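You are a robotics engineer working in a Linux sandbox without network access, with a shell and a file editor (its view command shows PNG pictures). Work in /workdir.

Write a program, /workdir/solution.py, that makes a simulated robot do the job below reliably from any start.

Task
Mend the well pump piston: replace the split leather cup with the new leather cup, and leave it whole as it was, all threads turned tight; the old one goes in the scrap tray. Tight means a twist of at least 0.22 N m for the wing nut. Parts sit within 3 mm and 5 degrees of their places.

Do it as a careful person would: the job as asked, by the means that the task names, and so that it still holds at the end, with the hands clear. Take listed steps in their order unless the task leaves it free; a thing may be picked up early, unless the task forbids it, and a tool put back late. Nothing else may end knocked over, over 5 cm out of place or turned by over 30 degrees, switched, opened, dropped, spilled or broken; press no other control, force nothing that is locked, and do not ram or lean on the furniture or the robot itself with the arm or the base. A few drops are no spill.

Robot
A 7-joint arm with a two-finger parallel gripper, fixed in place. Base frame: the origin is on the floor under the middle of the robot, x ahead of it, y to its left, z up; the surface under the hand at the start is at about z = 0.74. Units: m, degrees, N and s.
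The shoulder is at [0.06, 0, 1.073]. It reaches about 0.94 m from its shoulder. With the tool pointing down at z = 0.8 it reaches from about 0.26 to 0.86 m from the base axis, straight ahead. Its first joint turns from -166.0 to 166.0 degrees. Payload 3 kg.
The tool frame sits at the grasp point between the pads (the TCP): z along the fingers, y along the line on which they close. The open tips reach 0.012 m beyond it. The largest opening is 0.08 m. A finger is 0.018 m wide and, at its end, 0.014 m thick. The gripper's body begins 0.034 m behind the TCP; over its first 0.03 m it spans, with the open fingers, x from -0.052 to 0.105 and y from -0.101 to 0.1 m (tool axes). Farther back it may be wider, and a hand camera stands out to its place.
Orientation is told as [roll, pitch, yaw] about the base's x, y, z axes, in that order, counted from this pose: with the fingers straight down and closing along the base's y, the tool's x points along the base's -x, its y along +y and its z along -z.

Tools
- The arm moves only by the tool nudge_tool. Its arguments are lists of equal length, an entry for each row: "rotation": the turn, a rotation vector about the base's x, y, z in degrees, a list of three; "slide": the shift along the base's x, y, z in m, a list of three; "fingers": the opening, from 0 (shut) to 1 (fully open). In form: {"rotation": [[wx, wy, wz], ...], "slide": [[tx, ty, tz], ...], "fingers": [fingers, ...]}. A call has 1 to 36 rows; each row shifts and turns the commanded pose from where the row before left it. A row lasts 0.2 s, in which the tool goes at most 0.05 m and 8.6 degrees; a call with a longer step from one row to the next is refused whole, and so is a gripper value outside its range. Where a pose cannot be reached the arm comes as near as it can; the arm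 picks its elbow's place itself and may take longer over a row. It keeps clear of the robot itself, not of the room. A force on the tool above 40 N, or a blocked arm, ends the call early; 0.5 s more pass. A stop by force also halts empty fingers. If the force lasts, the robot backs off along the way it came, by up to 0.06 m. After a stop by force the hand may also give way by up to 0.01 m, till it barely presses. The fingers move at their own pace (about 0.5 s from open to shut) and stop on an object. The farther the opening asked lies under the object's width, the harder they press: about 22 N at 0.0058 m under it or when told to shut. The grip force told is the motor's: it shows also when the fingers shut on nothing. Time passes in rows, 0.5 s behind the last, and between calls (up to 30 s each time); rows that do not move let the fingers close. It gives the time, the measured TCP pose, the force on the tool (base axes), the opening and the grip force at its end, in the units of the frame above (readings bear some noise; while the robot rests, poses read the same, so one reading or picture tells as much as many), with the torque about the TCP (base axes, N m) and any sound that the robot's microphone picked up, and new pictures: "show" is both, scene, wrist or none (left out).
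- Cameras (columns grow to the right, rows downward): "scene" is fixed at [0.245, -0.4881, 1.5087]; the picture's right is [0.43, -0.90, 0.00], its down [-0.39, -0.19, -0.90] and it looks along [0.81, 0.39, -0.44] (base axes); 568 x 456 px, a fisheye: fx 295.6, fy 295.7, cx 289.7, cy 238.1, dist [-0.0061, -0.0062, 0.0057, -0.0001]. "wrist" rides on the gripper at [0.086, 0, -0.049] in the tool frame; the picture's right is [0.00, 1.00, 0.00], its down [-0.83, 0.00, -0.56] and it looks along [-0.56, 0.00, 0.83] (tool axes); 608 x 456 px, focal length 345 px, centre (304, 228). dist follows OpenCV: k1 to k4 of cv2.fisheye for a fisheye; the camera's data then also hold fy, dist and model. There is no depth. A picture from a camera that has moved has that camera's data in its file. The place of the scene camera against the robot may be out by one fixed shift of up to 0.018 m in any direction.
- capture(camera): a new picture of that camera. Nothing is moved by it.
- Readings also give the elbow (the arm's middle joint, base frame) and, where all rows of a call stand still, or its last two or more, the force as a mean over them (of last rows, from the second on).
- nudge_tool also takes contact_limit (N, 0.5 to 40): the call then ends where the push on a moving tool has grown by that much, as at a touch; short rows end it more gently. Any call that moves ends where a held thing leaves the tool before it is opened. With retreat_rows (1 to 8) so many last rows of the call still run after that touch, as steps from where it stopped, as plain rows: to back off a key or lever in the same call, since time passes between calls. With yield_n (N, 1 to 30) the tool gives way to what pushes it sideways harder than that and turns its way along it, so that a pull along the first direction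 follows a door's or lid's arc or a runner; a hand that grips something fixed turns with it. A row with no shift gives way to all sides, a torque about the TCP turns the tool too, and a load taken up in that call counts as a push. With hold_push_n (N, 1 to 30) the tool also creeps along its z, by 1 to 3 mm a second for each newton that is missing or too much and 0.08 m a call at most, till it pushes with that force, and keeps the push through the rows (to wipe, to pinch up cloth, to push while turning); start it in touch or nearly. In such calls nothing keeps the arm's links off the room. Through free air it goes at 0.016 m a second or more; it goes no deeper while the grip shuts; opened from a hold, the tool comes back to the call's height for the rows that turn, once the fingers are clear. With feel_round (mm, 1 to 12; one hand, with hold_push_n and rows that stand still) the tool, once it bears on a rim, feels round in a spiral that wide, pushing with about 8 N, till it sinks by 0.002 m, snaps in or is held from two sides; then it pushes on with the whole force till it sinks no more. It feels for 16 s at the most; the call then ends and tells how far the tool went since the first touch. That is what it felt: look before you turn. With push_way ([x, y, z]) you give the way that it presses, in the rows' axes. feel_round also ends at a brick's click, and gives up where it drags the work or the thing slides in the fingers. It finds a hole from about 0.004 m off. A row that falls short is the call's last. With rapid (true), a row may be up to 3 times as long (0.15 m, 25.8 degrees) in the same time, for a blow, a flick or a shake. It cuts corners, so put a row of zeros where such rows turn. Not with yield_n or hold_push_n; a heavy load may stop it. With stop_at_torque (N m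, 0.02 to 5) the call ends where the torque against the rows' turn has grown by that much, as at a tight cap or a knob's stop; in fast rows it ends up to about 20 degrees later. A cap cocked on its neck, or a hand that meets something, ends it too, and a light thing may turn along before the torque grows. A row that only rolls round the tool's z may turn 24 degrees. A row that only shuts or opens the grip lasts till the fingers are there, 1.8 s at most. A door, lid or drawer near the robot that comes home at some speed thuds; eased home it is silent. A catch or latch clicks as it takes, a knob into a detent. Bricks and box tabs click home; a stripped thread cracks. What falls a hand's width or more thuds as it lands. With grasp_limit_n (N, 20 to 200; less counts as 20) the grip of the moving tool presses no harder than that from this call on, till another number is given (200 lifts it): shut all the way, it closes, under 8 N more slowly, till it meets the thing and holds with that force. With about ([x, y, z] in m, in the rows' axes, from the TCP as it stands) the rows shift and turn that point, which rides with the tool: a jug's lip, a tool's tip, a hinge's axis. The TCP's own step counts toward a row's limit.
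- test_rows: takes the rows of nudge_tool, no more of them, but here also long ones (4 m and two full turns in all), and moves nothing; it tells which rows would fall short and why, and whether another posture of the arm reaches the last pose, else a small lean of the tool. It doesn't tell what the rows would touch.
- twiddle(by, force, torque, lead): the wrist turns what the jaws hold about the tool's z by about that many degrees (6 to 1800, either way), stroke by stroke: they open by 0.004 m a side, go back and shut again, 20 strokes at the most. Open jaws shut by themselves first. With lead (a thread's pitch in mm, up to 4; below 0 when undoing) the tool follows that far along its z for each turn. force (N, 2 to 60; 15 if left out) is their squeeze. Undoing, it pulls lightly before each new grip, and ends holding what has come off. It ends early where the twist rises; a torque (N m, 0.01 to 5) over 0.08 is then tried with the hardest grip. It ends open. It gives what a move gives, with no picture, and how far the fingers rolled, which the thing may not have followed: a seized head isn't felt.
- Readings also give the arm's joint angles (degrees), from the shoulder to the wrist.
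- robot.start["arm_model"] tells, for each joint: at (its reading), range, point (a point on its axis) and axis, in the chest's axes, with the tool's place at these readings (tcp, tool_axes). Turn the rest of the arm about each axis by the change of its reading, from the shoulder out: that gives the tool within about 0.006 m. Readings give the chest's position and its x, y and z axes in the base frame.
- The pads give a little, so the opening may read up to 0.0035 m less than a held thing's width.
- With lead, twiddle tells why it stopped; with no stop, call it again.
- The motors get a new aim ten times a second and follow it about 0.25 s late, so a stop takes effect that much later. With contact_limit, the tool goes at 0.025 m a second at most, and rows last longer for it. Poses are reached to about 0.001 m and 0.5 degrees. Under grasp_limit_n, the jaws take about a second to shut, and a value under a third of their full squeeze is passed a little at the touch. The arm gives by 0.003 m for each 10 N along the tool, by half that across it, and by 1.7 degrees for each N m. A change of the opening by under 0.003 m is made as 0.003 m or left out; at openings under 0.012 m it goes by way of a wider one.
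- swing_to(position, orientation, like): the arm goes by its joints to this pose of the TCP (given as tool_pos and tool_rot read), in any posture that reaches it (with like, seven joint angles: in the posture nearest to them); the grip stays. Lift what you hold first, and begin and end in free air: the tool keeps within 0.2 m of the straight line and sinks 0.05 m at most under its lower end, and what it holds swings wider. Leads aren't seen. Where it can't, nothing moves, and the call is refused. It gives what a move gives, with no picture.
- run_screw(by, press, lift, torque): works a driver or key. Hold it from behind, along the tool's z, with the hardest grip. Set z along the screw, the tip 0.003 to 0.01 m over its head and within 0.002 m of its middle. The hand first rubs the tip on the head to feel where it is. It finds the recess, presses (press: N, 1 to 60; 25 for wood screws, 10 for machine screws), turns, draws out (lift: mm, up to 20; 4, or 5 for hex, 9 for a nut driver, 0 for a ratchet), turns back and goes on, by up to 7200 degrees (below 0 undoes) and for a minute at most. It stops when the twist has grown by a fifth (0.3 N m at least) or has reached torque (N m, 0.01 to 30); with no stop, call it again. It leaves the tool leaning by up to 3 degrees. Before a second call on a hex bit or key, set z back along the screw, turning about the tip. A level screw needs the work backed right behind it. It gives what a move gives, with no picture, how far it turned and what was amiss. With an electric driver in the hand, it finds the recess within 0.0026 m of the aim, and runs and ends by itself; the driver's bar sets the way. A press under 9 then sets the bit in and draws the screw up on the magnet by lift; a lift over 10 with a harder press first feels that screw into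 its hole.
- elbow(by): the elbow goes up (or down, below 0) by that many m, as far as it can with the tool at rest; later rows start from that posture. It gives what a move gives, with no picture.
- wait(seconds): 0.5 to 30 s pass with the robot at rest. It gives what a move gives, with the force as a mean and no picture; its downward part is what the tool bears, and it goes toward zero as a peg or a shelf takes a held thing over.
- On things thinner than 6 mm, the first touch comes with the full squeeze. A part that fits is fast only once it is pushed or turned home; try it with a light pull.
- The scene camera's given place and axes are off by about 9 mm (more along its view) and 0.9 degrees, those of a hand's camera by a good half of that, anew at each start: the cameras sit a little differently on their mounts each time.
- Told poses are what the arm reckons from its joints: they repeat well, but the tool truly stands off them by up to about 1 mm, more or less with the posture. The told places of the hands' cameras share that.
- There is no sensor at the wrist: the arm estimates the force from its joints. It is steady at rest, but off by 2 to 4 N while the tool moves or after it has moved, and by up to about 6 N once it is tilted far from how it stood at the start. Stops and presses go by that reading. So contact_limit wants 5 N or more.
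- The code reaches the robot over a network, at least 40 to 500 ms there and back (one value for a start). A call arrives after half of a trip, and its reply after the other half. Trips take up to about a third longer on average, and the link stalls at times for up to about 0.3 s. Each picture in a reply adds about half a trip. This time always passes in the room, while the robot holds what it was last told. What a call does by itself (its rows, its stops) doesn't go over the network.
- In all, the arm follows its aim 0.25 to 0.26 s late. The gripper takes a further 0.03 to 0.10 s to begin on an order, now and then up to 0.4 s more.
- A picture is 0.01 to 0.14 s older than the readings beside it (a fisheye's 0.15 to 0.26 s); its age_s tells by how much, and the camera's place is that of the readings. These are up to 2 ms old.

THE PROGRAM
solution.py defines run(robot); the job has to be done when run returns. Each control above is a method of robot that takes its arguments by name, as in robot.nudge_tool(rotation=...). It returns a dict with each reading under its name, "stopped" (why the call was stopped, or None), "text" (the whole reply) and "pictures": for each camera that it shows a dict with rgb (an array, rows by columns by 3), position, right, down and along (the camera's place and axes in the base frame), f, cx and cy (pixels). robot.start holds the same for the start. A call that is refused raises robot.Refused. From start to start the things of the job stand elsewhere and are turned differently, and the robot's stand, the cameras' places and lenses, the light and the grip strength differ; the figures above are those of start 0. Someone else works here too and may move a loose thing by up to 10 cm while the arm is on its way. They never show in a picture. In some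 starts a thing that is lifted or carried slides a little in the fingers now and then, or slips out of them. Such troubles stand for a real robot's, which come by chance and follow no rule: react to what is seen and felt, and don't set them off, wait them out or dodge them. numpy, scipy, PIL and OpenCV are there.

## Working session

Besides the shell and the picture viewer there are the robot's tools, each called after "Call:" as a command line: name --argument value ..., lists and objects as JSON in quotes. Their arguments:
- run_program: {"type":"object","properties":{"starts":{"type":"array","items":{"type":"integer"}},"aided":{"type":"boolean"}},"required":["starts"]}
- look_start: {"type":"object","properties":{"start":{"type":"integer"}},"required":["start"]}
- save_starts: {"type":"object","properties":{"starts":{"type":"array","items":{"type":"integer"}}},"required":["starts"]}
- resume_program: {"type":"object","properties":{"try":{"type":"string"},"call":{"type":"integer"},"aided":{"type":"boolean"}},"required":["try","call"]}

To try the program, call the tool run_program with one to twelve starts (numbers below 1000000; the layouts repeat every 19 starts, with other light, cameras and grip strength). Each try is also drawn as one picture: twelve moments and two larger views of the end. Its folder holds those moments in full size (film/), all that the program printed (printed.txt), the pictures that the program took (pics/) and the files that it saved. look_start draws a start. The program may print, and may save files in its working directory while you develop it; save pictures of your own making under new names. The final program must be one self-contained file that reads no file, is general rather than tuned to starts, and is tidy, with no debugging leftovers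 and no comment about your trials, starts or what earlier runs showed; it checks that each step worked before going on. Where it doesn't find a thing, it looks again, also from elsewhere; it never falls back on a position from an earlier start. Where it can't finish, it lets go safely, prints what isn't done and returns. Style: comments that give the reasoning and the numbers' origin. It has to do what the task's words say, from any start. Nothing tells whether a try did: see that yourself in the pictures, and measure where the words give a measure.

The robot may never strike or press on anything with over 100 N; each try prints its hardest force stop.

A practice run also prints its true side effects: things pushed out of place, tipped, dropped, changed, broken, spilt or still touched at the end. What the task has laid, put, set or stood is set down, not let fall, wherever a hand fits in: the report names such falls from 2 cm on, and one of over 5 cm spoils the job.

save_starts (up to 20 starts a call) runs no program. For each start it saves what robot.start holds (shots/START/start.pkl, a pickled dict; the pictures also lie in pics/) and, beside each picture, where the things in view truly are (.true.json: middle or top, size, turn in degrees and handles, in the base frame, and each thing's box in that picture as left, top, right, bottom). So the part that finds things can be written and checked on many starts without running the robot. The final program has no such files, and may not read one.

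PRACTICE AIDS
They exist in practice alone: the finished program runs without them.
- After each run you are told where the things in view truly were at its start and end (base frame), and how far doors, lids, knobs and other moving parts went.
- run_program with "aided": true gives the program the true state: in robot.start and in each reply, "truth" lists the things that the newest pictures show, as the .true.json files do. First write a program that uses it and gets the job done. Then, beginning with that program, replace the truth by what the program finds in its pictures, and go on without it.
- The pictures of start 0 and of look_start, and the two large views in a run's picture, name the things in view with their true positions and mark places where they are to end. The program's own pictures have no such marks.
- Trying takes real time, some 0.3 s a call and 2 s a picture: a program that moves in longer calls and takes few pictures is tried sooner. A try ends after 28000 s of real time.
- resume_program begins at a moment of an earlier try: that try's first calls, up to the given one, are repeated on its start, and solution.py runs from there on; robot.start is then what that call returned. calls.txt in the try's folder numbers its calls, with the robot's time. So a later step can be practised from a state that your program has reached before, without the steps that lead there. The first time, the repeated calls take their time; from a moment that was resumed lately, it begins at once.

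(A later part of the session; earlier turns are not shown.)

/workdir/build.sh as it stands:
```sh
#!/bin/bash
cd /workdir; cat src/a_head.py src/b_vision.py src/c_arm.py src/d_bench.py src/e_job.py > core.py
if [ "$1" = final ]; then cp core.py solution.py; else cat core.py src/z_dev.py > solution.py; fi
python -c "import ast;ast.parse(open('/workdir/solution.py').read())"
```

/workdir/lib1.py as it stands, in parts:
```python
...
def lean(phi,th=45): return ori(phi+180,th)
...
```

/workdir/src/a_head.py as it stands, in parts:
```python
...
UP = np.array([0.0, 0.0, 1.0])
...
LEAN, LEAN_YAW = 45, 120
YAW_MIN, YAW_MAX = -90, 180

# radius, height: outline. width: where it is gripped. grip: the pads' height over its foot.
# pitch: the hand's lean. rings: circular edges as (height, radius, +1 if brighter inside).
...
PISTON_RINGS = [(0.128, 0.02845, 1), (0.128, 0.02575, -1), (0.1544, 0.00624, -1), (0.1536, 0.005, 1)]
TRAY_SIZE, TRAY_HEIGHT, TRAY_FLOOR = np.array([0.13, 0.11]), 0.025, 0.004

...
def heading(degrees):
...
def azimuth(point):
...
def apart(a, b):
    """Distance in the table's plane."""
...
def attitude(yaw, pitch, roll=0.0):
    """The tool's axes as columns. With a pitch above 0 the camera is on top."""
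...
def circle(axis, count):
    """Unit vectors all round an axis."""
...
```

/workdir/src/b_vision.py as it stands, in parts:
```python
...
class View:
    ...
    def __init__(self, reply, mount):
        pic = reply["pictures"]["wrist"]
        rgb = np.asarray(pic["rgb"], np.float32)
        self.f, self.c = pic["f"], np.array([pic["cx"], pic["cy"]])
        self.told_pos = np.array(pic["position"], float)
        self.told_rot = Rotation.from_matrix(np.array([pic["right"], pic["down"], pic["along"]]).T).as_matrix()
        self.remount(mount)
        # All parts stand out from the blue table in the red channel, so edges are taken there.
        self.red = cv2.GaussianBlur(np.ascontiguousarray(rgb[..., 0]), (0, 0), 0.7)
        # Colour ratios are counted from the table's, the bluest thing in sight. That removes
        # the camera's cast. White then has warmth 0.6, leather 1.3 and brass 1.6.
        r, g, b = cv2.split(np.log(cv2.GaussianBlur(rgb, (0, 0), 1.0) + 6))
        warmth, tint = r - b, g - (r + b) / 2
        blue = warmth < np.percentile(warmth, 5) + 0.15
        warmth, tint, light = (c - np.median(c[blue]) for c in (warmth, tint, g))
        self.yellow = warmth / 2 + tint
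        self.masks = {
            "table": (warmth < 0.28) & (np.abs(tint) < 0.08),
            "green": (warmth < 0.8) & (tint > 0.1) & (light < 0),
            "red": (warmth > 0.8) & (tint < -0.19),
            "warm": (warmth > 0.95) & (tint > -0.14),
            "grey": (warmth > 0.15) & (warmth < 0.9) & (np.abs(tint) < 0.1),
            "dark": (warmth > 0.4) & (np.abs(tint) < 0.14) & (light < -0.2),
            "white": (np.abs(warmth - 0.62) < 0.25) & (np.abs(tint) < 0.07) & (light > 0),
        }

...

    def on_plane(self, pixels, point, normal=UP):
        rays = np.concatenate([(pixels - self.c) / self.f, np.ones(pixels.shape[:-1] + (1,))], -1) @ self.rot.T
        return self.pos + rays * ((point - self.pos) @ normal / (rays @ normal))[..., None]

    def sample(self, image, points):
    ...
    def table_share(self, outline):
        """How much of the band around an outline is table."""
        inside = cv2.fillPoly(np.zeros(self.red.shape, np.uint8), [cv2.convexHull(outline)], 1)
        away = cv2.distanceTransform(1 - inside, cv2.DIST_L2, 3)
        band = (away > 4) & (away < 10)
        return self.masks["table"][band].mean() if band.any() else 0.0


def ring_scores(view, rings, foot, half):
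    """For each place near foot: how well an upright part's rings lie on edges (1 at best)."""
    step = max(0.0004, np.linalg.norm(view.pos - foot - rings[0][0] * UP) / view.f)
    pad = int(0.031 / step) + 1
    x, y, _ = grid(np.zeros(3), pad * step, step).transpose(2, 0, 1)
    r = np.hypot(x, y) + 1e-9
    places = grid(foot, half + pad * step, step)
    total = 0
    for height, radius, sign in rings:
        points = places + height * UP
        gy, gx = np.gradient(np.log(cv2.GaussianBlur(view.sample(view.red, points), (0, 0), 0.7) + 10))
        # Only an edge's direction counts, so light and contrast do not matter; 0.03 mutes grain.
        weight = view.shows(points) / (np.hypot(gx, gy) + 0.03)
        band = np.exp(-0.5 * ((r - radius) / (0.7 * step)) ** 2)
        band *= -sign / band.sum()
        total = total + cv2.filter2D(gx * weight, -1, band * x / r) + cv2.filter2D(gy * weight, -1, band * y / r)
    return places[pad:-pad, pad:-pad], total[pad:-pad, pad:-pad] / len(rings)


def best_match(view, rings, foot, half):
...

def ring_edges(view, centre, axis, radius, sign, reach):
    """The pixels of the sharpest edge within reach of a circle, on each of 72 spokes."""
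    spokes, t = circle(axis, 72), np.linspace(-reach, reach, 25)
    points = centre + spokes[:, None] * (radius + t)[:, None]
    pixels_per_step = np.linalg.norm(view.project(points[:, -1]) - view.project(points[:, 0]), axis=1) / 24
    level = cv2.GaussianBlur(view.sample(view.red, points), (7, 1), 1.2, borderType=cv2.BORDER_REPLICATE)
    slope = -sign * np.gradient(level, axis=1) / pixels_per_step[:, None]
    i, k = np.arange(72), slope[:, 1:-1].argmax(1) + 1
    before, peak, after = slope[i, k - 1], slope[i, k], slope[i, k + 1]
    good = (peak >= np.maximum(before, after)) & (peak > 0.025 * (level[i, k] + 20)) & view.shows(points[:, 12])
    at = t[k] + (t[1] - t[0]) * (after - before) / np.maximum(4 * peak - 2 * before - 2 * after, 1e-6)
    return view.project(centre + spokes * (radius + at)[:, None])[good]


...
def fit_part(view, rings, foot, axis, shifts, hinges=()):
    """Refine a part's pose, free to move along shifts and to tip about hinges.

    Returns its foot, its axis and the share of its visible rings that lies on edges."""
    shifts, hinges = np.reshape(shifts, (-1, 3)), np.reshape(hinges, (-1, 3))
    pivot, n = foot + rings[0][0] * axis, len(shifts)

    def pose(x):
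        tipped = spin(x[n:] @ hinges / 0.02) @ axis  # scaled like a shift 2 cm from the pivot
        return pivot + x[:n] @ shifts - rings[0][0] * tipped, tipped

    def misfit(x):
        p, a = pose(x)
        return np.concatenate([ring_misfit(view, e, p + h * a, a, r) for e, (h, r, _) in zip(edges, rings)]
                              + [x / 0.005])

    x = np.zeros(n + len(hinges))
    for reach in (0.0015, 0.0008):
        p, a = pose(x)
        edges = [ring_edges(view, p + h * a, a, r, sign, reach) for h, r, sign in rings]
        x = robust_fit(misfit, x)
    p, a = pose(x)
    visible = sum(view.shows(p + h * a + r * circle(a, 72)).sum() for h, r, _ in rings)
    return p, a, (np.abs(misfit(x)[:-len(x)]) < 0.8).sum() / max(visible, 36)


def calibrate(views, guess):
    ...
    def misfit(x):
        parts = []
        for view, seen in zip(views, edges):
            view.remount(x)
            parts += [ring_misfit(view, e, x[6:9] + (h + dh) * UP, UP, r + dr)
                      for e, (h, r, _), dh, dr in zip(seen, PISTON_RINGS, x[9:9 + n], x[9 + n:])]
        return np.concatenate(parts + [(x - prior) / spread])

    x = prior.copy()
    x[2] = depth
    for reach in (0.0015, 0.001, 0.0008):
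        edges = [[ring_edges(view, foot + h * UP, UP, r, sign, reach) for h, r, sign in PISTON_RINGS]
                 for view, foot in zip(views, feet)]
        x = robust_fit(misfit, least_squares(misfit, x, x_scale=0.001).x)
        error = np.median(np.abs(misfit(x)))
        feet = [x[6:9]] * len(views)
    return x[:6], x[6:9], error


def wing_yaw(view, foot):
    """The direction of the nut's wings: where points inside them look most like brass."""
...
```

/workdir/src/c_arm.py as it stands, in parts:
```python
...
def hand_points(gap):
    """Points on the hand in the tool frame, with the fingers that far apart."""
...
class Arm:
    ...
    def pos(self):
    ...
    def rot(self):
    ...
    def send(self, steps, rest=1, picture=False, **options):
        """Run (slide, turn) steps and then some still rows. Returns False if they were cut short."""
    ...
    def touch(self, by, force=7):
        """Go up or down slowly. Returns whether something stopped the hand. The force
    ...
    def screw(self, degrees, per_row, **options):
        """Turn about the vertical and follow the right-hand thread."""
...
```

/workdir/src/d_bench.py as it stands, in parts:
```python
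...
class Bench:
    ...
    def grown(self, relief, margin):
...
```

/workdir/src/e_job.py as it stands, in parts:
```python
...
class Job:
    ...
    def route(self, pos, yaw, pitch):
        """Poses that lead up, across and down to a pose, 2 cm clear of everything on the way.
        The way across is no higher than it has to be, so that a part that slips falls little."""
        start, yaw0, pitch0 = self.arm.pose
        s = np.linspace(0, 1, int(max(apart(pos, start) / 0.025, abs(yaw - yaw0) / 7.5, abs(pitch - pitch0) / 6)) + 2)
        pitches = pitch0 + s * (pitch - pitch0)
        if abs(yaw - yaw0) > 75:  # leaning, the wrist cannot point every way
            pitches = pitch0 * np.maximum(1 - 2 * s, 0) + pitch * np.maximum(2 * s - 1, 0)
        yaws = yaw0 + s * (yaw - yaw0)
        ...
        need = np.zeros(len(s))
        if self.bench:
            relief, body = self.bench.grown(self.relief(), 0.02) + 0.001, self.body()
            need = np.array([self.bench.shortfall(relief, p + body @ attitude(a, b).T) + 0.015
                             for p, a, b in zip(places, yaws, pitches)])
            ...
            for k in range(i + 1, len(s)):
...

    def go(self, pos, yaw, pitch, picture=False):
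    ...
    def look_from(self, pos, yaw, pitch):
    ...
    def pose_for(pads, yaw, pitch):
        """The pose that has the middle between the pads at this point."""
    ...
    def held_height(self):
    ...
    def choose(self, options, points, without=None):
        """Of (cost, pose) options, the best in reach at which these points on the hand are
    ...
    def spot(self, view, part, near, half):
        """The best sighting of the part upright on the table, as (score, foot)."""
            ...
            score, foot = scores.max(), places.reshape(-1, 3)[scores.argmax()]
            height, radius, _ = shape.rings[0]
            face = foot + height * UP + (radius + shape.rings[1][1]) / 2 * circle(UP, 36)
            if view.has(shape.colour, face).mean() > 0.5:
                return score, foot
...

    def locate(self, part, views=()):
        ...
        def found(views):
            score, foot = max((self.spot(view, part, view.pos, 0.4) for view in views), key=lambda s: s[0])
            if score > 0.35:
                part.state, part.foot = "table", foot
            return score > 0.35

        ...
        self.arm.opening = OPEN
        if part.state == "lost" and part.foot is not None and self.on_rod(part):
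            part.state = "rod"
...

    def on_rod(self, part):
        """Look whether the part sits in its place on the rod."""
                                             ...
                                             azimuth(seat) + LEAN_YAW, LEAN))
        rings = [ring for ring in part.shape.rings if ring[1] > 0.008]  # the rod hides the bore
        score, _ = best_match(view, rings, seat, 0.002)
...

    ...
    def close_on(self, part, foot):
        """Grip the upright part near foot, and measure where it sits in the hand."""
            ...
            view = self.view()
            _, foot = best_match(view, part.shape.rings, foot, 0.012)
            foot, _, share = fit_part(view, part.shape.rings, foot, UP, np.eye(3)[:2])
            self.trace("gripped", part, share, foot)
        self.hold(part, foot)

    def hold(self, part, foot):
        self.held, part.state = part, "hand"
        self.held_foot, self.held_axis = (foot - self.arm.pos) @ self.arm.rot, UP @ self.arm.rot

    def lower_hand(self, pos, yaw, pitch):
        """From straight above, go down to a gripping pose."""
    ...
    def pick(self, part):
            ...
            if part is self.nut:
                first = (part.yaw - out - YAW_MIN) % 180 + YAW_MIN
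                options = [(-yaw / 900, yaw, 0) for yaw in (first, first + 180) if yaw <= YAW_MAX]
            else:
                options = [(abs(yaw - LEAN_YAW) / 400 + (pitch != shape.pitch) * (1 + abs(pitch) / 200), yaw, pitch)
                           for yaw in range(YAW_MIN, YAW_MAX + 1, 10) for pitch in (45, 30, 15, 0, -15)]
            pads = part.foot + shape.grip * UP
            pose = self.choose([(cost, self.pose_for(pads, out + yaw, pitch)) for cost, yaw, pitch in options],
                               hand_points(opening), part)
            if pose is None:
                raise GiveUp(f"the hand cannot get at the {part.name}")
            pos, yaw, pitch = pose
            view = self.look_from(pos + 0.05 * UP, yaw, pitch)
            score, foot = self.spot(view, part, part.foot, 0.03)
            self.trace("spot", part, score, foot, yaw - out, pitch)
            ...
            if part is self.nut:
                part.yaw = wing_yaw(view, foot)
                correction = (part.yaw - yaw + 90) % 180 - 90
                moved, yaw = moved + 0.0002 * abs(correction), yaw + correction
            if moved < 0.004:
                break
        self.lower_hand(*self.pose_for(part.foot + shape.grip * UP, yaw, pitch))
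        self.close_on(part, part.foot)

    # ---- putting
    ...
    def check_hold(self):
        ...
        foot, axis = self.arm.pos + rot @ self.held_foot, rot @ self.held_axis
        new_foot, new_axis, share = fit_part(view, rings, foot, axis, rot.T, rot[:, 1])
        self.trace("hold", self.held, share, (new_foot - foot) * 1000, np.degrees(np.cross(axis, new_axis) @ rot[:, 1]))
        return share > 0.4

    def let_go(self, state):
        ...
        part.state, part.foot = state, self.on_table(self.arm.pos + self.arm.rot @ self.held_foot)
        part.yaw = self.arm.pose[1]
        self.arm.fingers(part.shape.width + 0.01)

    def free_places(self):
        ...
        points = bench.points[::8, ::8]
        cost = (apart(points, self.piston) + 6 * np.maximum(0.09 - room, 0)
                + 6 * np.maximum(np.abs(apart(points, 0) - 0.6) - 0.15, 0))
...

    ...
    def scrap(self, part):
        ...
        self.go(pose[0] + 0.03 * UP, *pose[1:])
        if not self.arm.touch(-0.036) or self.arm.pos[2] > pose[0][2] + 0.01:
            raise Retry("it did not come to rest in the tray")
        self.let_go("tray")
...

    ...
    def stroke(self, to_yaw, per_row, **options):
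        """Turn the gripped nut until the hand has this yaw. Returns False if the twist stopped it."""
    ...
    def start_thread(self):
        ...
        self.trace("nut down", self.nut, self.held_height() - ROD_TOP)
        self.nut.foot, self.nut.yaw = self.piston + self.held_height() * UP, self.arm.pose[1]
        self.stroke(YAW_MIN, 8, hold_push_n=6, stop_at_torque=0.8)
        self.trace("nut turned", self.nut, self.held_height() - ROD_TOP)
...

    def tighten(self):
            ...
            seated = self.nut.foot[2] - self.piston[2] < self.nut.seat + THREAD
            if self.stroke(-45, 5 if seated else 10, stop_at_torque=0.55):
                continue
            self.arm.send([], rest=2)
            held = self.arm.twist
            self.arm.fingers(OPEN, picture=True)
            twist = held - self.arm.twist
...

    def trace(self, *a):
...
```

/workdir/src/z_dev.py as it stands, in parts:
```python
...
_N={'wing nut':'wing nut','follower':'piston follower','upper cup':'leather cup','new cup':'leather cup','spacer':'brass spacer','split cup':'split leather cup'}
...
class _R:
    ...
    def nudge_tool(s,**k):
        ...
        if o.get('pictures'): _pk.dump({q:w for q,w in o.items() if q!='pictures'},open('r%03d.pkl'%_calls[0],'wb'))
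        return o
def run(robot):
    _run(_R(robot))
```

View /workdir/a.png

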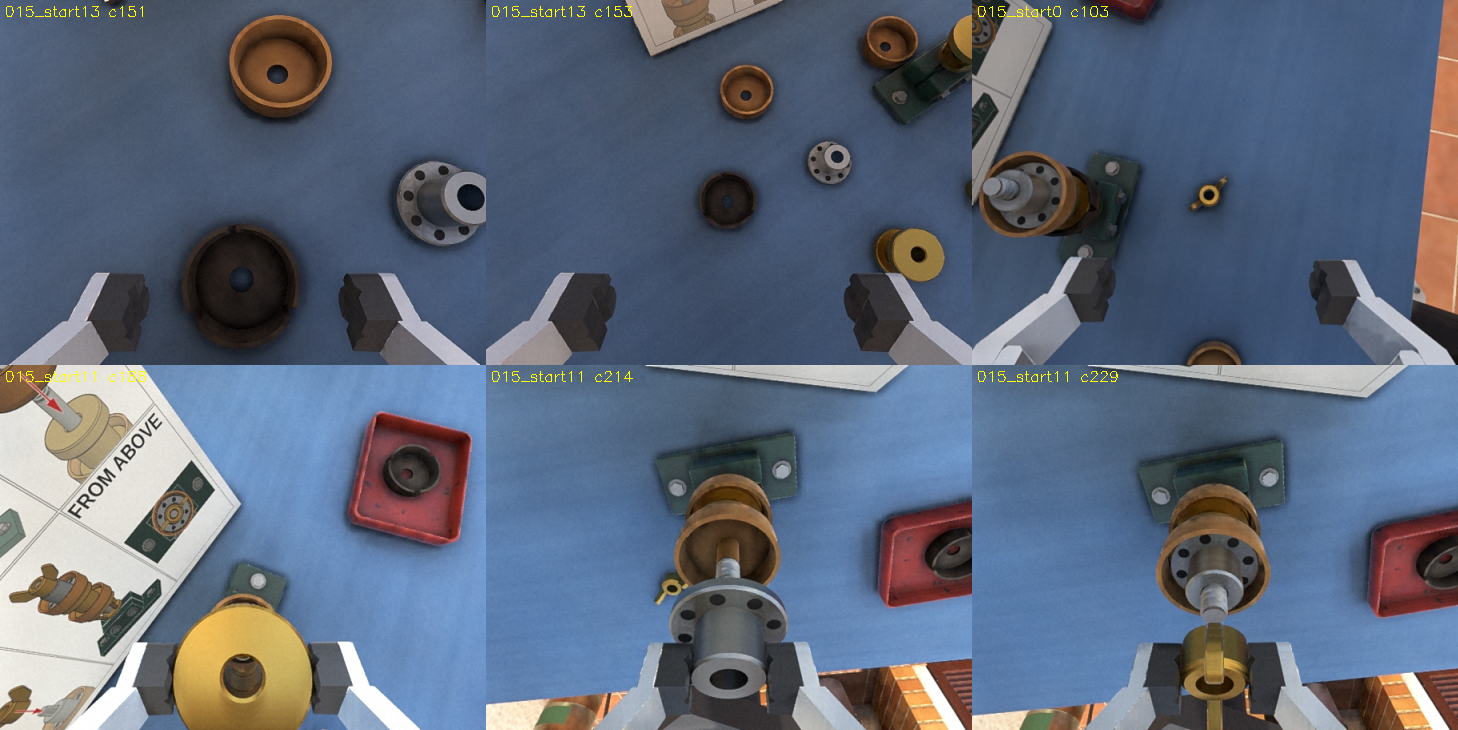

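```bash
cd /workdir && cat > ed.py <<'E'
def sub(f,*pairs):
    s=open('/workdir/src/'+f).read()
    for a,b in zip(pairs[::2],pairs[1::2]):
        assert s.count(a)==1,(s.count(a),a)
        s=s.replace(a,b)
    open('/workdir/src/'+f,'w').write(s)
def between(f,start,end,new):
    s=open('/workdir/src/'+f).read(); assert s.count(start)==1,start
    i=s.index(start); j=s.index(end,i+1) if end else len(s)
    open('/workdir/src/'+f,'w').write(s[:i]+new+s[j:])
E
python - <<'E'
from ed import *
between('a_head.py','# radius, height: outline.','TRAY_SIZE,','''# A circular edge. sign is +1 where the inside is brighter in that colour channel. Against the blue
# table, red shows the light parts best and blue the dark split cup.
Ring = namedtuple("Ring", "height radius sign channel", defaults=[0])
# radius, height: outline. width: where it is gripped. grip: the pads' height over its foot.
# pitch: the hand's lean. colour: of the face between the first two rings.
Shape = namedtuple("Shape", "radius height width grip pitch colour rings")
CUP = Shape(0.0285, 0.018, 0.056, 0.0145, LEAN, "warm",
            [Ring(0.018, 0.0284, 1), Ring(0.018, 0.02575, -1), Ring(0.004, 0.0064, -1)])
SPLIT_CUP = Shape(0.0285, 0.018, 0.056, 0.0145, LEAN, "dark",
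                  [Ring(0.018, 0.0284, -1, 2), Ring(0.018, 0.02575, -1), Ring(0.004, 0.0064, 1, 2)])
SPACER = Shape(0.0235, 0.036, 0.0468, 0.032, LEAN, "warm", [Ring(0.036, 0.0228, 1), Ring(0.036, 0.0069, -1)])
FOLLOWER = Shape(0.0235, 0.026, 0.0264, 0.025, 0, "grey",
                 [Ring(0.026, 0.0064, -1), Ring(0.026, 0.0124, 1), Ring(0.0055, 0.0232, 1)])
NUT = Shape(0.027, 0.0255, 0.0232, 0.012, 0, "warm", [Ring(0.0144, 0.00625, -1), Ring(0.0144, 0.0101, 1)])
# The whole piston from above: the upper cup's rim, the nut's bore and the rod's end.
PISTON_RINGS = [Ring(0.128, 0.02845, 1), Ring(0.128, 0.02575, -1), Ring(0.1544, 0.00624, -1), Ring(0.1536, 0.005, 1)]
''')
sub('b_vision.py',
'''        # All parts stand out from the blue table in the red channel, so edges are taken there.
        self.red = cv2.GaussianBlur(np.ascontiguousarray(rgb[..., 0]), (0, 0), 0.7)
''','''        self.channels = cv2.split(cv2.GaussianBlur(rgb, (0, 0), 0.7))
''',
'np.zeros(self.red.shape, np.uint8)','np.zeros(self.yellow.shape, np.uint8)',
'''    for height, radius, sign in rings:
        points = places + height * UP
        gy, gx = np.gradient(np.log(cv2.GaussianBlur(view.sample(view.red, points), (0, 0), 0.7) + 10))''',
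'''    for height, radius, sign, channel in rings:
        points = places + height * UP
        level = cv2.GaussianBlur(view.sample(view.channels[channel], points), (0, 0), 0.7)
        gy, gx = np.gradient(np.log(level + 10))''',
'''def ring_edges(view, centre, axis, radius, sign, reach):
    """The pixels of the sharpest edge within reach of a circle, on each of 72 spokes."""
''','''def ring_edges(view, ring, foot, axis, reach):
    """The pixels of the sharpest edge within reach of a ring, on each of 72 spokes."""
    centre, radius = foot + ring.height * axis, ring.radius
''',
'''    level = cv2.GaussianBlur(view.sample(view.red, points), (7, 1), 1.2, borderType=cv2.BORDER_REPLICATE)
    slope = -sign *''','''    level = cv2.GaussianBlur(view.sample(view.channels[ring.channel], points), (7, 1), 1.2)
    slope = -ring.sign *''',
'for e, (h, r, _) in zip(edges, rings)]','for e, (h, r, *_) in zip(edges, rings)]',
'[ring_edges(view, p + h * a, a, r, sign, reach) for h, r, sign in rings]','[ring_edges(view, ring, p, a, reach) for ring in rings]',
'.sum() for h, r, _ in rings)','.sum() for h, r, *_ in rings)',
'for e, (h, r, _), dh, dr in','for e, (h, r, *_), dh, dr in',
'[[ring_edges(view, foot + h * UP, UP, r, sign, reach) for h, r, sign in PISTON_RINGS]','[[ring_edges(view, ring, foot, UP, reach) for ring in PISTON_RINGS]',
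'''    def on_plane(self''','''    def across(self, point):
        """Two unit vectors square to the line of sight to a point: the ways in which it is seen to move."""
        return circle((point - self.pos) / np.linalg.norm(point - self.pos), 4)[:2]

    def on_plane(self''')
sub('e_job.py',
'''            relief, body = self.bench.grown(self.relief(), 0.02) + 0.001, self.body()
''','''            # A loose part may have been moved anywhere, so the table counts as that high.
            relief, body = np.maximum(self.bench.grown(self.relief(), 0.02), 0.028), self.body()
''',
'''            height, radius, _ = shape.rings[0]
            face = foot + height * UP + (radius + shape.rings[1][1]) / 2 * circle(UP, 36)
''','''            a, b = shape.rings[:2]
            face = foot + a.height * UP + (a.radius + b.radius) / 2 * circle(UP, 36)
''',
'''            score, foot = max((self.spot(view, part, view.pos, 0.4) for view in views), key=lambda s: s[0])
            if score > 0.35:
                part.state, part.foot = "table", foot
''','''            score, foot, view = max((self.spot(view, part, view.pos, 0.4) + (view,) for view in views),
                                    key=lambda s: s[0])
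            self.trace("found", part, score, foot)
            if score > 0.35:
                part.state, part.foot, part.yaw = "table", foot, wing_yaw(view, foot)
''',
'''if part.state == "lost" and part.foot is not None and self.on_rod(part):''','''if part.foot is not None and apart(near, self.piston) < 0.05 and self.on_rod(part):''',
'if ring[1] > 0.008]','if ring.radius > 0.008]',
'''            _, foot = best_match(view, part.shape.rings, foot, 0.012)
            foot, _, share = fit_part(view, part.shape.rings, foot, UP, np.eye(3)[:2])
''','''            foot = foot + self.arm.rot[:, 1] * ((self.arm.pos - foot) @ self.arm.rot[:, 1])  # the fingers centre it
            foot, _, share = fit_part(view, part.shape.rings, foot, UP, view.across(foot))
''',
'''                first = (part.yaw - out - YAW_MIN) % 180 + YAW_MIN
                options = [(-yaw / 900, yaw, 0) for yaw in (first, first + 180) if yaw <= YAW_MAX]
            else:
                options = [(abs(yaw - LEAN_YAW) / 400 + (pitch != shape.pitch) * (1 + abs(pitch) / 200), yaw, pitch)
                           for yaw in range(YAW_MIN, YAW_MAX + 1, 10) for pitch in (45, 30, 15, 0, -15)]
            pads = part.foot + shape.grip * UP
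            pose = self.choose([(cost, self.pose_for(pads, out + yaw, pitch)) for cost, yaw, pitch in options],
                               hand_points(opening), part)
''','''                # The wings clear the fingers while they are less than 44 degrees askew.
                yaws = [(abs(skew) / 40, part.yaw - out + turn + skew)
                        for turn in range(-540, 541, 180) for skew in range(-30, 31, 10)]
            else:
                yaws = [(0, yaw) for yaw in range(YAW_MIN, YAW_MAX + 1, 10)]
            options = [(cost + abs(yaw - LEAN_YAW) / 600 + (pitch != shape.pitch) * (1 + abs(pitch) / 200),
                        self.grip_pose(part, out + yaw, pitch))
                       for cost, yaw in yaws if YAW_MIN <= yaw <= YAW_MAX for pitch in (45, 30, 15, 0, -15)]
            pose = self.choose(options, hand_points(opening), part)
''',
'''            view = self.look_from(pos + 0.05 * UP, yaw, pitch)
''','''            # The camera sits beside the fingers: bring it over the part, so that height errors do not count.
            view = self.look_from(pos + 0.05 * UP + 0.06 * min(1 - pitch / LEAN, 1) * heading(yaw), yaw, pitch)
''',
'''                part.yaw = wing_yaw(view, foot)
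                correction = (part.yaw - yaw + 90) % 180 - 90
''','''                correction = (wing_yaw(view, foot) - part.yaw + 90) % 180 - 90
                part.yaw += correction
''',
'''        self.lower_hand(*self.pose_for(part.foot + shape.grip * UP, yaw, pitch))
        self.close_on(part, part.foot)
''','''        pos, yaw, pitch = self.grip_pose(part, yaw, pitch)
        self.go(pos + 0.04 * UP, yaw, pitch)
        self.lower_hand(pos, yaw, pitch)
        self.close_on(part, part.foot)

    def grip_pose(self, part, yaw, pitch):
        """On the table, the fingers' corners, 0.009 from the pads' middle both ways, must stay above it."""
        corner = 0.009 * (np.cos(np.radians(pitch)) + abs(np.sin(np.radians(pitch))))
        return self.pose_for(part.foot + max(part.shape.grip, corner + 0.0015) * UP, yaw, pitch)
''',
'''        new_foot, new_axis, share = fit_part(view, rings, foot, axis, rot.T, rot[:, 1])
        self.trace("hold", self.held, share, (new_foot - foot) * 1000, np.degrees(np.cross(axis, new_axis) @ rot[:, 1]))
''','''        new_foot, new_axis, share = fit_part(view, rings, foot, axis, view.across(foot))
        self.trace("hold", self.held, share, (new_foot - foot) @ rot * 1000)
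''',
'''        part.yaw = self.arm.pose[1]
        self.arm.fingers''','''        part.yaw = self.arm.pose[1] + self.held_skew
        self.arm.fingers''',
'''        self.held_foot, self.held_axis = (foot - self.arm.pos) @ self.arm.rot, UP @ self.arm.rot
''','''        self.held_foot, self.held_axis = (foot - self.arm.pos) @ self.arm.rot, UP @ self.arm.rot
        self.held_skew = part.yaw - self.arm.pose[1]
''',
'''self.piston + self.held_height() * UP, self.arm.pose[1]
''','''self.piston + self.held_height() * UP, self.arm.pose[1] + self.held_skew
''',
'''        cost = (apart(points, self.piston) + 6''','''        # At 0.17 from the piston the hand fits every way round.
        cost = (np.abs(apart(points, self.piston) - 0.17) + 6 * np.maximum(0.16 - apart(points, self.piston), 0) + 6''',
'''        if not self.arm.touch(-0.036) or self.arm.pos[2] > pose[0][2] + 0.01:
''','''        if self.arm.touch(-0.034) and self.arm.pos[2] > pose[0][2] + 0.01:
''',
'''            if self.stroke(-45, 5 if seated else 10, stop_at_torque=0.55):
                continue
            self.arm.send([], rest=2)
            held = self.arm.twist
''','''            idle = self.arm.twist
            if self.stroke(-45, 5 if seated else 10, stop_at_torque=0.55):
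                continue
            # A stop lets the twist go. Build it up again in small steps, reading it at rest.
            while self.arm.twist - idle < 0.75 and self.arm.pose[1] - azimuth(self.piston) > YAW_MIN:
                self.arm.screw(-3, 3)
                self.trace("inc", self.nut, self.arm.twist - idle)
            held = self.arm.twist
''')
sub('z_dev.py','''        return o
''','''        j=_job[0] if _job else None
        if j and j.held and o.get('truth'):
            c=[x for x in o['truth'] if x['name']==_N[j.held.name]]; p=np.array(o['tool_pos'])
            if c:
                x=min(c,key=lambda x:np.linalg.norm(np.array(x['centre'])-p)); R=attitude(o['tool_rot'][2],o['tool_rot'][1],o['tool_rot'][0])
                q=(np.array(x['centre'])-p)@R*1000; key=(j.held.name,id(j.held_foot))
                if _last.get('k')==key and (np.linalg.norm(q-_last['q'])>2.2 or abs(x['tilt']-_last['t'])>2): _print('c%d SLIDE'%_calls[0],j.held.name,(q-_last['q']).round(1),'tilt',_last['t'],'->',x['tilt'],'z %.3f'%p[2],'gap',o['finger_gap'],list(k)[3:],file=_log,flush=True)
                _last.update(k=key,q=q,t=x['tilt'])
        return o
_job=[]; _last={}; _init=Job.__init__
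def _init2(s,r): _init(s,r); _job.append(s)
Job.__init__=_init2
''')
E
./build.sh
```

```text
(no output)
```

Call:
run_program --starts '[0,1,2,3,4,5,6,7,8,9,10,13]' --aided true

```text
start 0: the program ran to its end; ended at 867 s after 311 calls; force stops 0; side effects: none; picture: runs/016_start0/film.png
truly, at the start (base frame, m): leather cup middle [0.34, 0.348, 0.749], turned -173.0 degrees; brass spacer middle [0.541, 0.371, 0.832], turned -45.0 degrees; leather cup middle [0.541, 0.371, 0.859], turned -45.0 degrees; piston follower middle [0.541, 0.371, 0.867], turned -45.0 degrees; wing nut middle [0.541, 0.371, 0.893], turned -45.0 degrees; split leather cup middle [0.541, 0.371, 0.819], turned -45.0 degrees; scrap tray top [0.805, 0.196, 0.744], turned -56.0 degrees
truly, at the end (base frame, m): leather cup middle [0.54, 0.371, 0.819], turned -163.0 degrees; brass spacer middle [0.541, 0.371, 0.832], turned -41.0 degrees; leather cup middle [0.541, 0.372, 0.859], turned 26.0 degrees; piston follower middle [0.541, 0.371, 0.867], turned -41.0 degrees; wing nut middle [0.541, 0.371, 0.893], turned 9.0 degrees; split leather cup middle [0.809, 0.195, 0.753], turned -17.0 degrees; scrap tray top [0.805, 0.196, 0.744], turned -56.0 degrees; leaflet middle [0.707, 0.537, 0.873], turned -47.0 degrees; scrap tray middle [0.805, 0.196, 0.752], turned -56.0 degrees
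Done: the new cup is in, the wing nut is tight and the split cup is in the tray.

start 1: the program ran to its end; ended at 878 s after 342 calls; force stops 0; side effects: none; picture: runs/016_start1/film.png
truly, at the start (base frame, m): leather cup middle [0.842, 0.093, 0.749], turned -116.0 degrees; brass spacer middle [0.745, 0.03, 0.832], turned -90.0 degrees; leather cup middle [0.745, 0.03, 0.859], turned -90.0 degrees; piston follower middle [0.745, 0.03, 0.867], turned -90.0 degrees; wing nut middle [0.745, 0.03, 0.893], turned -90.0 degrees; split leather cup middle [0.745, 0.03, 0.819], turned -90.0 degrees; scrap tray top [0.784, -0.27, 0.744], turned -115.0 degrees
truly, at the end (base frame, m): leather cup middle [0.745, 0.031, 0.819], turned 11.0 degrees; brass spacer middle [0.745, 0.03, 0.832], turned -90.0 degrees; leather cup middle [0.745, 0.031, 0.859], turned -100.0 degrees; piston follower middle [0.745, 0.03, 0.867], turned -90.0 degrees; wing nut middle [0.745, 0.03, 0.893], turned -33.0 degrees; split leather cup middle [0.786, -0.272, 0.753], turned -70.0 degrees; scrap tray top [0.784, -0.27, 0.744], turned -115.0 degrees; leaflet middle [1.033, 0.017, 0.873], turned -86.0 degrees; scrap tray middle [0.784, -0.27, 0.752], turned -115.0 degrees
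Done: the new cup is in, the wing nut is tight and the split cup is in the tray.

start 2: the program ran to its end; ended at 928 s after 334 calls; force stops 0; side effects: none; picture: runs/016_start2/film.png
truly, at the start (base frame, m): leather cup middle [0.619, 0.302, 0.749], turned 143.0 degrees; brass spacer middle [0.541, 0.371, 0.832], turned -45.0 degrees; leather cup middle [0.541, 0.371, 0.859], turned -45.0 degrees; piston follower middle [0.541, 0.371, 0.867], turned -45.0 degrees; wing nut middle [0.541, 0.371, 0.893], turned -45.0 degrees; split leather cup middle [0.541, 0.371, 0.819], turned -45.0 degrees; scrap tray top [0.716, 0.167, 0.744], turned -29.0 degrees
truly, at the end (base frame, m): leather cup middle [0.541, 0.371, 0.819], turned -49.0 degrees; brass spacer middle [0.541, 0.371, 0.832], turned -41.0 degrees; leather cup middle [0.541, 0.372, 0.859], turned -46.0 degrees; piston follower middle [0.541, 0.371, 0.867], turned -42.0 degrees; wing nut middle [0.541, 0.371, 0.893], turned 8.0 degrees; split leather cup middle [0.717, 0.165, 0.753], turned -107.0 degrees; scrap tray top [0.716, 0.167, 0.744], turned -29.0 degrees; leaflet middle [0.695, 0.624, 0.873], turned -53.0 degrees; scrap tray middle [0.716, 0.167, 0.752], turned -29.0 degrees
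Done: the new cup is in, the wing nut is tight and the split cup is in the tray.

start 3: the program ran to its end; ended at 975 s after 352 calls; force stops 0; side effects: none; picture: runs/016_start3/film.png
truly, at the start (base frame, m): leather cup middle [0.476, 0.528, 0.749], turned -122.0 degrees; brass spacer middle [0.47, 0.442, 0.832], turned -45.0 degrees; leather cup middle [0.47, 0.442, 0.859], turned -45.0 degrees; piston follower middle [0.47, 0.442, 0.867], turned -45.0 degrees; wing nut middle [0.47, 0.442, 0.893], turned -45.0 degrees; split leather cup middle [0.47, 0.442, 0.819], turned -45.0 degrees; scrap tray top [0.592, 0.201, 0.744], turned -54.0 degrees; scrap tray middle [0.592, 0.201, 0.752], turned -54.0 degrees
truly, at the end (base frame, m): leather cup middle [0.47, 0.442, 0.819], turned -174.0 degrees; brass spacer middle [0.47, 0.442, 0.832], turned 97.0 degrees; leather cup middle [0.47, 0.442, 0.859], turned -44.0 degrees; piston follower middle [0.471, 0.442, 0.867], turned -45.0 degrees; wing nut middle [0.47, 0.442, 0.893], turned 0.0 degrees; split leather cup middle [0.6, 0.198, 0.753], turned -28.0 degrees; scrap tray top [0.592, 0.201, 0.744], turned -54.0 degrees; leaflet middle [0.64, 0.643, 0.873], turned -40.0 degrees; scrap tray middle [0.592, 0.201, 0.752], turned -54.0 degrees
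take off the spacer: it slipped out of the fingers; trying again
fit the new cup: it is not where it was; trying again
fit the spacer: it does not go down the rod; trying again
Done: the new cup is in, the wing nut is tight and the split cup is in the tray.

start 4: the program ran to its end; ended at 815 s after 323 calls; force stops 0; side effects: none; picture: runs/016_start4/film.png
truly, at the start (base frame, m): leather cup middle [0.758, 0.097, 0.749], turned 136.0 degrees; brass spacer middle [0.745, -0.02, 0.832], turned -90.0 degrees; leather cup middle [0.745, -0.02, 0.859], turned -90.0 degrees; piston follower middle [0.745, -0.02, 0.867], turned -90.0 degrees; wing nut middle [0.745, -0.02, 0.893], turned -90.0 degrees; split leather cup middle [0.745, -0.02, 0.819], turned -90.0 degrees; scrap tray top [0.814, -0.335, 0.744], turned -106.0 degrees
truly, at the end (base frame, m): leather cup middle [0.745, -0.021, 0.819], turned 127.0 degrees; brass spacer middle [0.745, -0.02, 0.832], turned -96.0 degrees; leather cup middle [0.745, -0.02, 0.859], turned -90.0 degrees; piston follower middle [0.744, -0.02, 0.867], turned -89.0 degrees; wing nut middle [0.745, -0.02, 0.893], turned -29.0 degrees; split leather cup middle [0.817, -0.34, 0.753], turned -80.0 degrees; scrap tray top [0.814, -0.335, 0.744], turned -106.0 degrees; leaflet middle [0.992, 0.095, 0.873], turned -100.0 degrees
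fit the spacer: it is not where it was; trying again
Done: the new cup is in, the wing nut is tight and the split cup is in the tray.

start 5: the program ran to its end; ended at 37 s after 9 calls; force stops 0; side effects: none; picture: runs/016_start5/film.png
truly, at the start (base frame, m): leather cup middle [0.303, 0.583, 0.749], turned -23.0 degrees; brass spacer middle [0.506, 0.477, 0.832], turned -45.0 degrees; leather cup middle [0.506, 0.477, 0.859], turned -45.0 degrees; piston follower middle [0.506, 0.477, 0.867], turned -45.0 degrees; wing nut middle [0.506, 0.477, 0.893], turned -45.0 degrees; split leather cup middle [0.506, 0.477, 0.819], turned -45.0 degrees; scrap tray top [0.677, 0.304, 0.744], turned -47.0 degrees
truly, at the end (base frame, m): leather cup middle [0.303, 0.583, 0.749], turned -23.0 degrees; leather cup middle [0.506, 0.477, 0.859], turned -45.0 degrees; piston follower middle [0.506, 0.477, 0.867], turned -45.0 degrees; wing nut middle [0.506, 0.477, 0.893], turned -45.0 degrees; split leather cup middle [0.506, 0.477, 0.819], turned -45.0 degrees; scrap tray top [0.677, 0.304, 0.744], turned -47.0 degrees
Not finished: the piston was not found. Still to do: take off the wing nut, take off the follower, take off the upper cup, take off the spacer, scrap the split cup, fit the new cup, fit the spacer, fit the upper cup, fit the follower, fit the wing nut

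start 6: the program ran to its end; ended at 405 s after 146 calls; force stops 0; side effects: none; picture: runs/016_start6/film.png
truly, at the start (base frame, m): leather cup middle [0.507, 0.52, 0.749], turned -117.0 degrees; brass spacer middle [0.647, 0.407, 0.832], turned -45.0 degrees; leather cup middle [0.647, 0.407, 0.859], turned -45.0 degrees; piston follower middle [0.647, 0.407, 0.867], turned -45.0 degrees; wing nut middle [0.647, 0.407, 0.893], turned -45.0 degrees; split leather cup middle [0.647, 0.407, 0.819], turned -45.0 degrees; scrap tray top [0.762, 0.21, 0.744], turned -23.0 degrees
truly, at the end (base frame, m): leather cup middle [0.507, 0.52, 0.749], turned -117.0 degrees; brass spacer middle [0.647, 0.407, 0.832], turned -45.0 degrees; leather cup middle [0.647, 0.407, 0.859], turned -45.0 degrees; piston follower middle [0.647, 0.407, 0.867], turned -45.0 degrees; wing nut middle [0.647, 0.407, 0.899], turned 166.0 degrees; split leather cup middle [0.647, 0.407, 0.819], turned -45.0 degrees; scrap tray top [0.762, 0.21, 0.744], turned -23.0 degrees; leaflet middle [0.913, 0.517, 0.873], turned -53.0 degrees; scrap tray middle [0.762, 0.21, 0.752], turned -23.0 degrees
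take off the wing nut: the fingers missed its hub; trying again
take off the wing nut: it is not on the rod; trying again
take off the wing nut: it is not on the rod; trying again
take off the wing nut: the fingers missed its hub; trying again
take off the wing nut: it is not on the rod; trying again
take off the wing nut: it is not on the rod; trying again
take off the wing nut: it is not on the rod; trying again
take off the wing nut: the fingers missed its hub; trying again
Not finished: the wing nut failed too often. Still to do: take off the wing nut, take off the follower, take off the upper cup, take off the spacer, scrap the split cup, fit the new cup, fit the spacer, fit the upper cup, fit the follower, fit the wing nut

start 7: the program ran to its end; ended at 587 s after 243 calls; force stops 0; side effects: none; picture: runs/016_start7/film.png
truly, at the start (base frame, m): leather cup middle [0.483, 0.59, 0.749], turned 100.0 degrees; brass spacer middle [0.576, 0.548, 0.832], turned -45.0 degrees; leather cup middle [0.576, 0.548, 0.859], turned -45.0 degrees; piston follower middle [0.576, 0.548, 0.867], turned -45.0 degrees; wing nut middle [0.576, 0.548, 0.893], turned -45.0 degrees; split leather cup middle [0.576, 0.548, 0.819], turned -45.0 degrees; scrap tray top [0.766, 0.382, 0.744], turned -43.0 degrees
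truly, at the end (base frame, m): leather cup middle [0.577, 0.548, 0.819], turned 92.0 degrees; brass spacer middle [0.576, 0.548, 0.832], turned -45.0 degrees; leather cup middle [0.576, 0.548, 0.859], turned -45.0 degrees; piston follower middle [0.576, 0.548, 0.867], turned -46.0 degrees; wing nut middle [0.456, 0.427, 0.753], turned -17.0 degrees; split leather cup middle [0.769, 0.382, 0.753], turned -22.0 degrees; scrap tray top [0.766, 0.382, 0.744], turned -43.0 degrees; scrap tray middle [0.766, 0.382, 0.752], turned -43.0 degrees; leaflet middle [0.81, 0.689, 0.873], turned -32.0 degrees
fit the follower: it is not in its place; trying again
Not finished: the follower was not found. Still to do: fit the follower, fit the wing nut

start 8: the program ran to its end; ended at 807 s after 324 calls; force stops 0; side effects: none; picture: runs/016_start8/film.png
truly, at the start (base frame, m): leather cup middle [-0.003, 0.682, 0.749], turned 165.0 degrees; brass spacer middle [0.12, 0.595, 0.832], turned 0.0 degrees; leather cup middle [0.12, 0.595, 0.859], turned 0.0 degrees; piston follower middle [0.12, 0.595, 0.867], turned 0.0 degrees; wing nut middle [0.12, 0.595, 0.893], turned 0.0 degrees; split leather cup middle [0.12, 0.595, 0.819], turned 0.0 degrees; scrap tray top [0.352, 0.599, 0.744], turned 4.0 degrees
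truly, at the end (base frame, m): leather cup middle [0.12, 0.595, 0.819], turned 153.0 degrees; brass spacer middle [0.12, 0.594, 0.832], turned 5.0 degrees; leather cup middle [0.119, 0.595, 0.859], turned 1.0 degrees; piston follower middle [0.12, 0.595, 0.867], turned 3.0 degrees; wing nut middle [0.12, 0.595, 0.893], turned 40.0 degrees; split leather cup middle [0.338, 0.601, 0.753], turned -68.0 degrees; scrap tray top [0.352, 0.599, 0.744], turned 4.0 degrees; scrap tray middle [0.352, 0.599, 0.752], turned 4.0 degrees; leaflet middle [0.194, 0.906, 0.873], turned 7.0 degrees
Done: the new cup is in, the wing nut is tight and the split cup is in the tray.

start 9: the program ran to its end; ended at 865 s after 328 calls; force stops 0; side effects: none; picture: runs/016_start9/film.png
truly, at the start (base frame, m): leather cup middle [0.546, 0.556, 0.749], turned -162.0 degrees; brass spacer middle [0.647, 0.477, 0.832], turned -45.0 degrees; leather cup middle [0.647, 0.477, 0.859], turned -45.0 degrees; piston follower middle [0.647, 0.477, 0.867], turned -45.0 degrees; wing nut middle [0.647, 0.477, 0.893], turned -45.0 degrees; split leather cup middle [0.647, 0.477, 0.819], turned -45.0 degrees; scrap tray top [0.832, 0.264, 0.744], turned -48.0 degrees
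truly, at the end (base frame, m): leather cup middle [0.647, 0.478, 0.819], turned -171.0 degrees; brass spacer middle [0.647, 0.477, 0.832], turned -46.0 degrees; leather cup middle [0.647, 0.477, 0.859], turned -46.0 degrees; piston follower middle [0.648, 0.477, 0.867], turned -44.0 degrees; wing nut middle [0.647, 0.477, 0.893], turned -170.0 degrees; split leather cup middle [0.835, 0.263, 0.753], turned -17.0 degrees; scrap tray top [0.832, 0.264, 0.744], turned -48.0 degrees; leaflet middle [0.861, 0.587, 0.873], turned -44.0 degrees; scrap tray middle [0.832, 0.264, 0.752], turned -48.0 degrees
Done: the new cup is in, the wing nut is tight and the split cup is in the tray.

start 10: the program ran to its end; ended at 991 s after 401 calls; force stops 0; side effects: none; picture: runs/016_start10/film.png
truly, at the start (base frame, m): leather cup middle [0.472, 0.418, 0.749], turned 142.0 degrees; brass spacer middle [0.576, 0.407, 0.832], turned -45.0 degrees; leather cup middle [0.576, 0.407, 0.859], turned -45.0 degrees; piston follower middle [0.576, 0.407, 0.867], turned -45.0 degrees; wing nut middle [0.576, 0.407, 0.893], turned -45.0 degrees; split leather cup middle [0.576, 0.407, 0.819], turned -45.0 degrees; scrap tray top [0.794, 0.233, 0.744], turned -38.0 degrees
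truly, at the end (base frame, m): leather cup middle [0.576, 0.407, 0.819], turned 126.0 degrees; brass spacer middle [0.577, 0.407, 0.832], turned -40.0 degrees; leather cup middle [0.576, 0.406, 0.859], turned -52.0 degrees; piston follower middle [0.576, 0.407, 0.867], turned -37.0 degrees; wing nut middle [0.576, 0.407, 0.893], turned 9.0 degrees; split leather cup middle [0.796, 0.236, 0.753], turned -4.0 degrees; scrap tray top [0.794, 0.233, 0.744], turned -38.0 degrees; leaflet middle [0.808, 0.561, 0.873], turned -49.0 degrees; scrap tray middle [0.794, 0.233, 0.752], turned -38.0 degrees
take off the wing nut: the fingers missed its hub; trying again
take off the wing nut: the fingers missed its hub; trying again
take off the wing nut: it slipped out of the fingers; trying again
take off the wing nut: it is not where it was; trying again
take off the follower: it slipped out of the fingers; trying again
fit the follower: it slipped out of the fingers; trying again
Done: the new cup is in, the wing nut is tight and the split cup is in the tray.

start 13: the program ran to its end; ended at 864 s after 330 calls; force stops 0; side effects: none; picture: runs/016_start13/film.png
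truly, at the start (base frame, m): leather cup middle [0.494, -0.43, 0.749], turned -89.0 degrees; brass spacer middle [0.442, -0.399, 0.832], turned -135.0 degrees; leather cup middle [0.442, -0.399, 0.859], turned -135.0 degrees; piston follower middle [0.442, -0.399, 0.867], turned -135.0 degrees; wing nut middle [0.442, -0.399, 0.893], turned -135.0 degrees; split leather cup middle [0.442, -0.399, 0.819], turned -135.0 degrees; scrap tray top [0.276, -0.462, 0.744], turned -99.0 degrees; scrap tray middle [0.276, -0.462, 0.752], turned -99.0 degrees
truly, at the end (base frame, m): leather cup middle [0.442, -0.399, 0.819], turned 60.0 degrees; brass spacer middle [0.442, -0.399, 0.832], turned -135.0 degrees; leather cup middle [0.442, -0.4, 0.859], turned -135.0 degrees; piston follower middle [0.443, -0.399, 0.867], turned -135.0 degrees; wing nut middle [0.442, -0.399, 0.893], turned -68.0 degrees; split leather cup middle [0.273, -0.463, 0.753], turned 178.0 degrees; scrap tray top [0.276, -0.462, 0.744], turned -99.0 degrees; leaflet middle [0.647, -0.569, 0.873], turned -144.0 degrees; scrap tray middle [0.276, -0.462, 0.752], turned -99.0 degrees
Done: the new cup is in, the wing nut is tight and the split cup is in the tray.
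```

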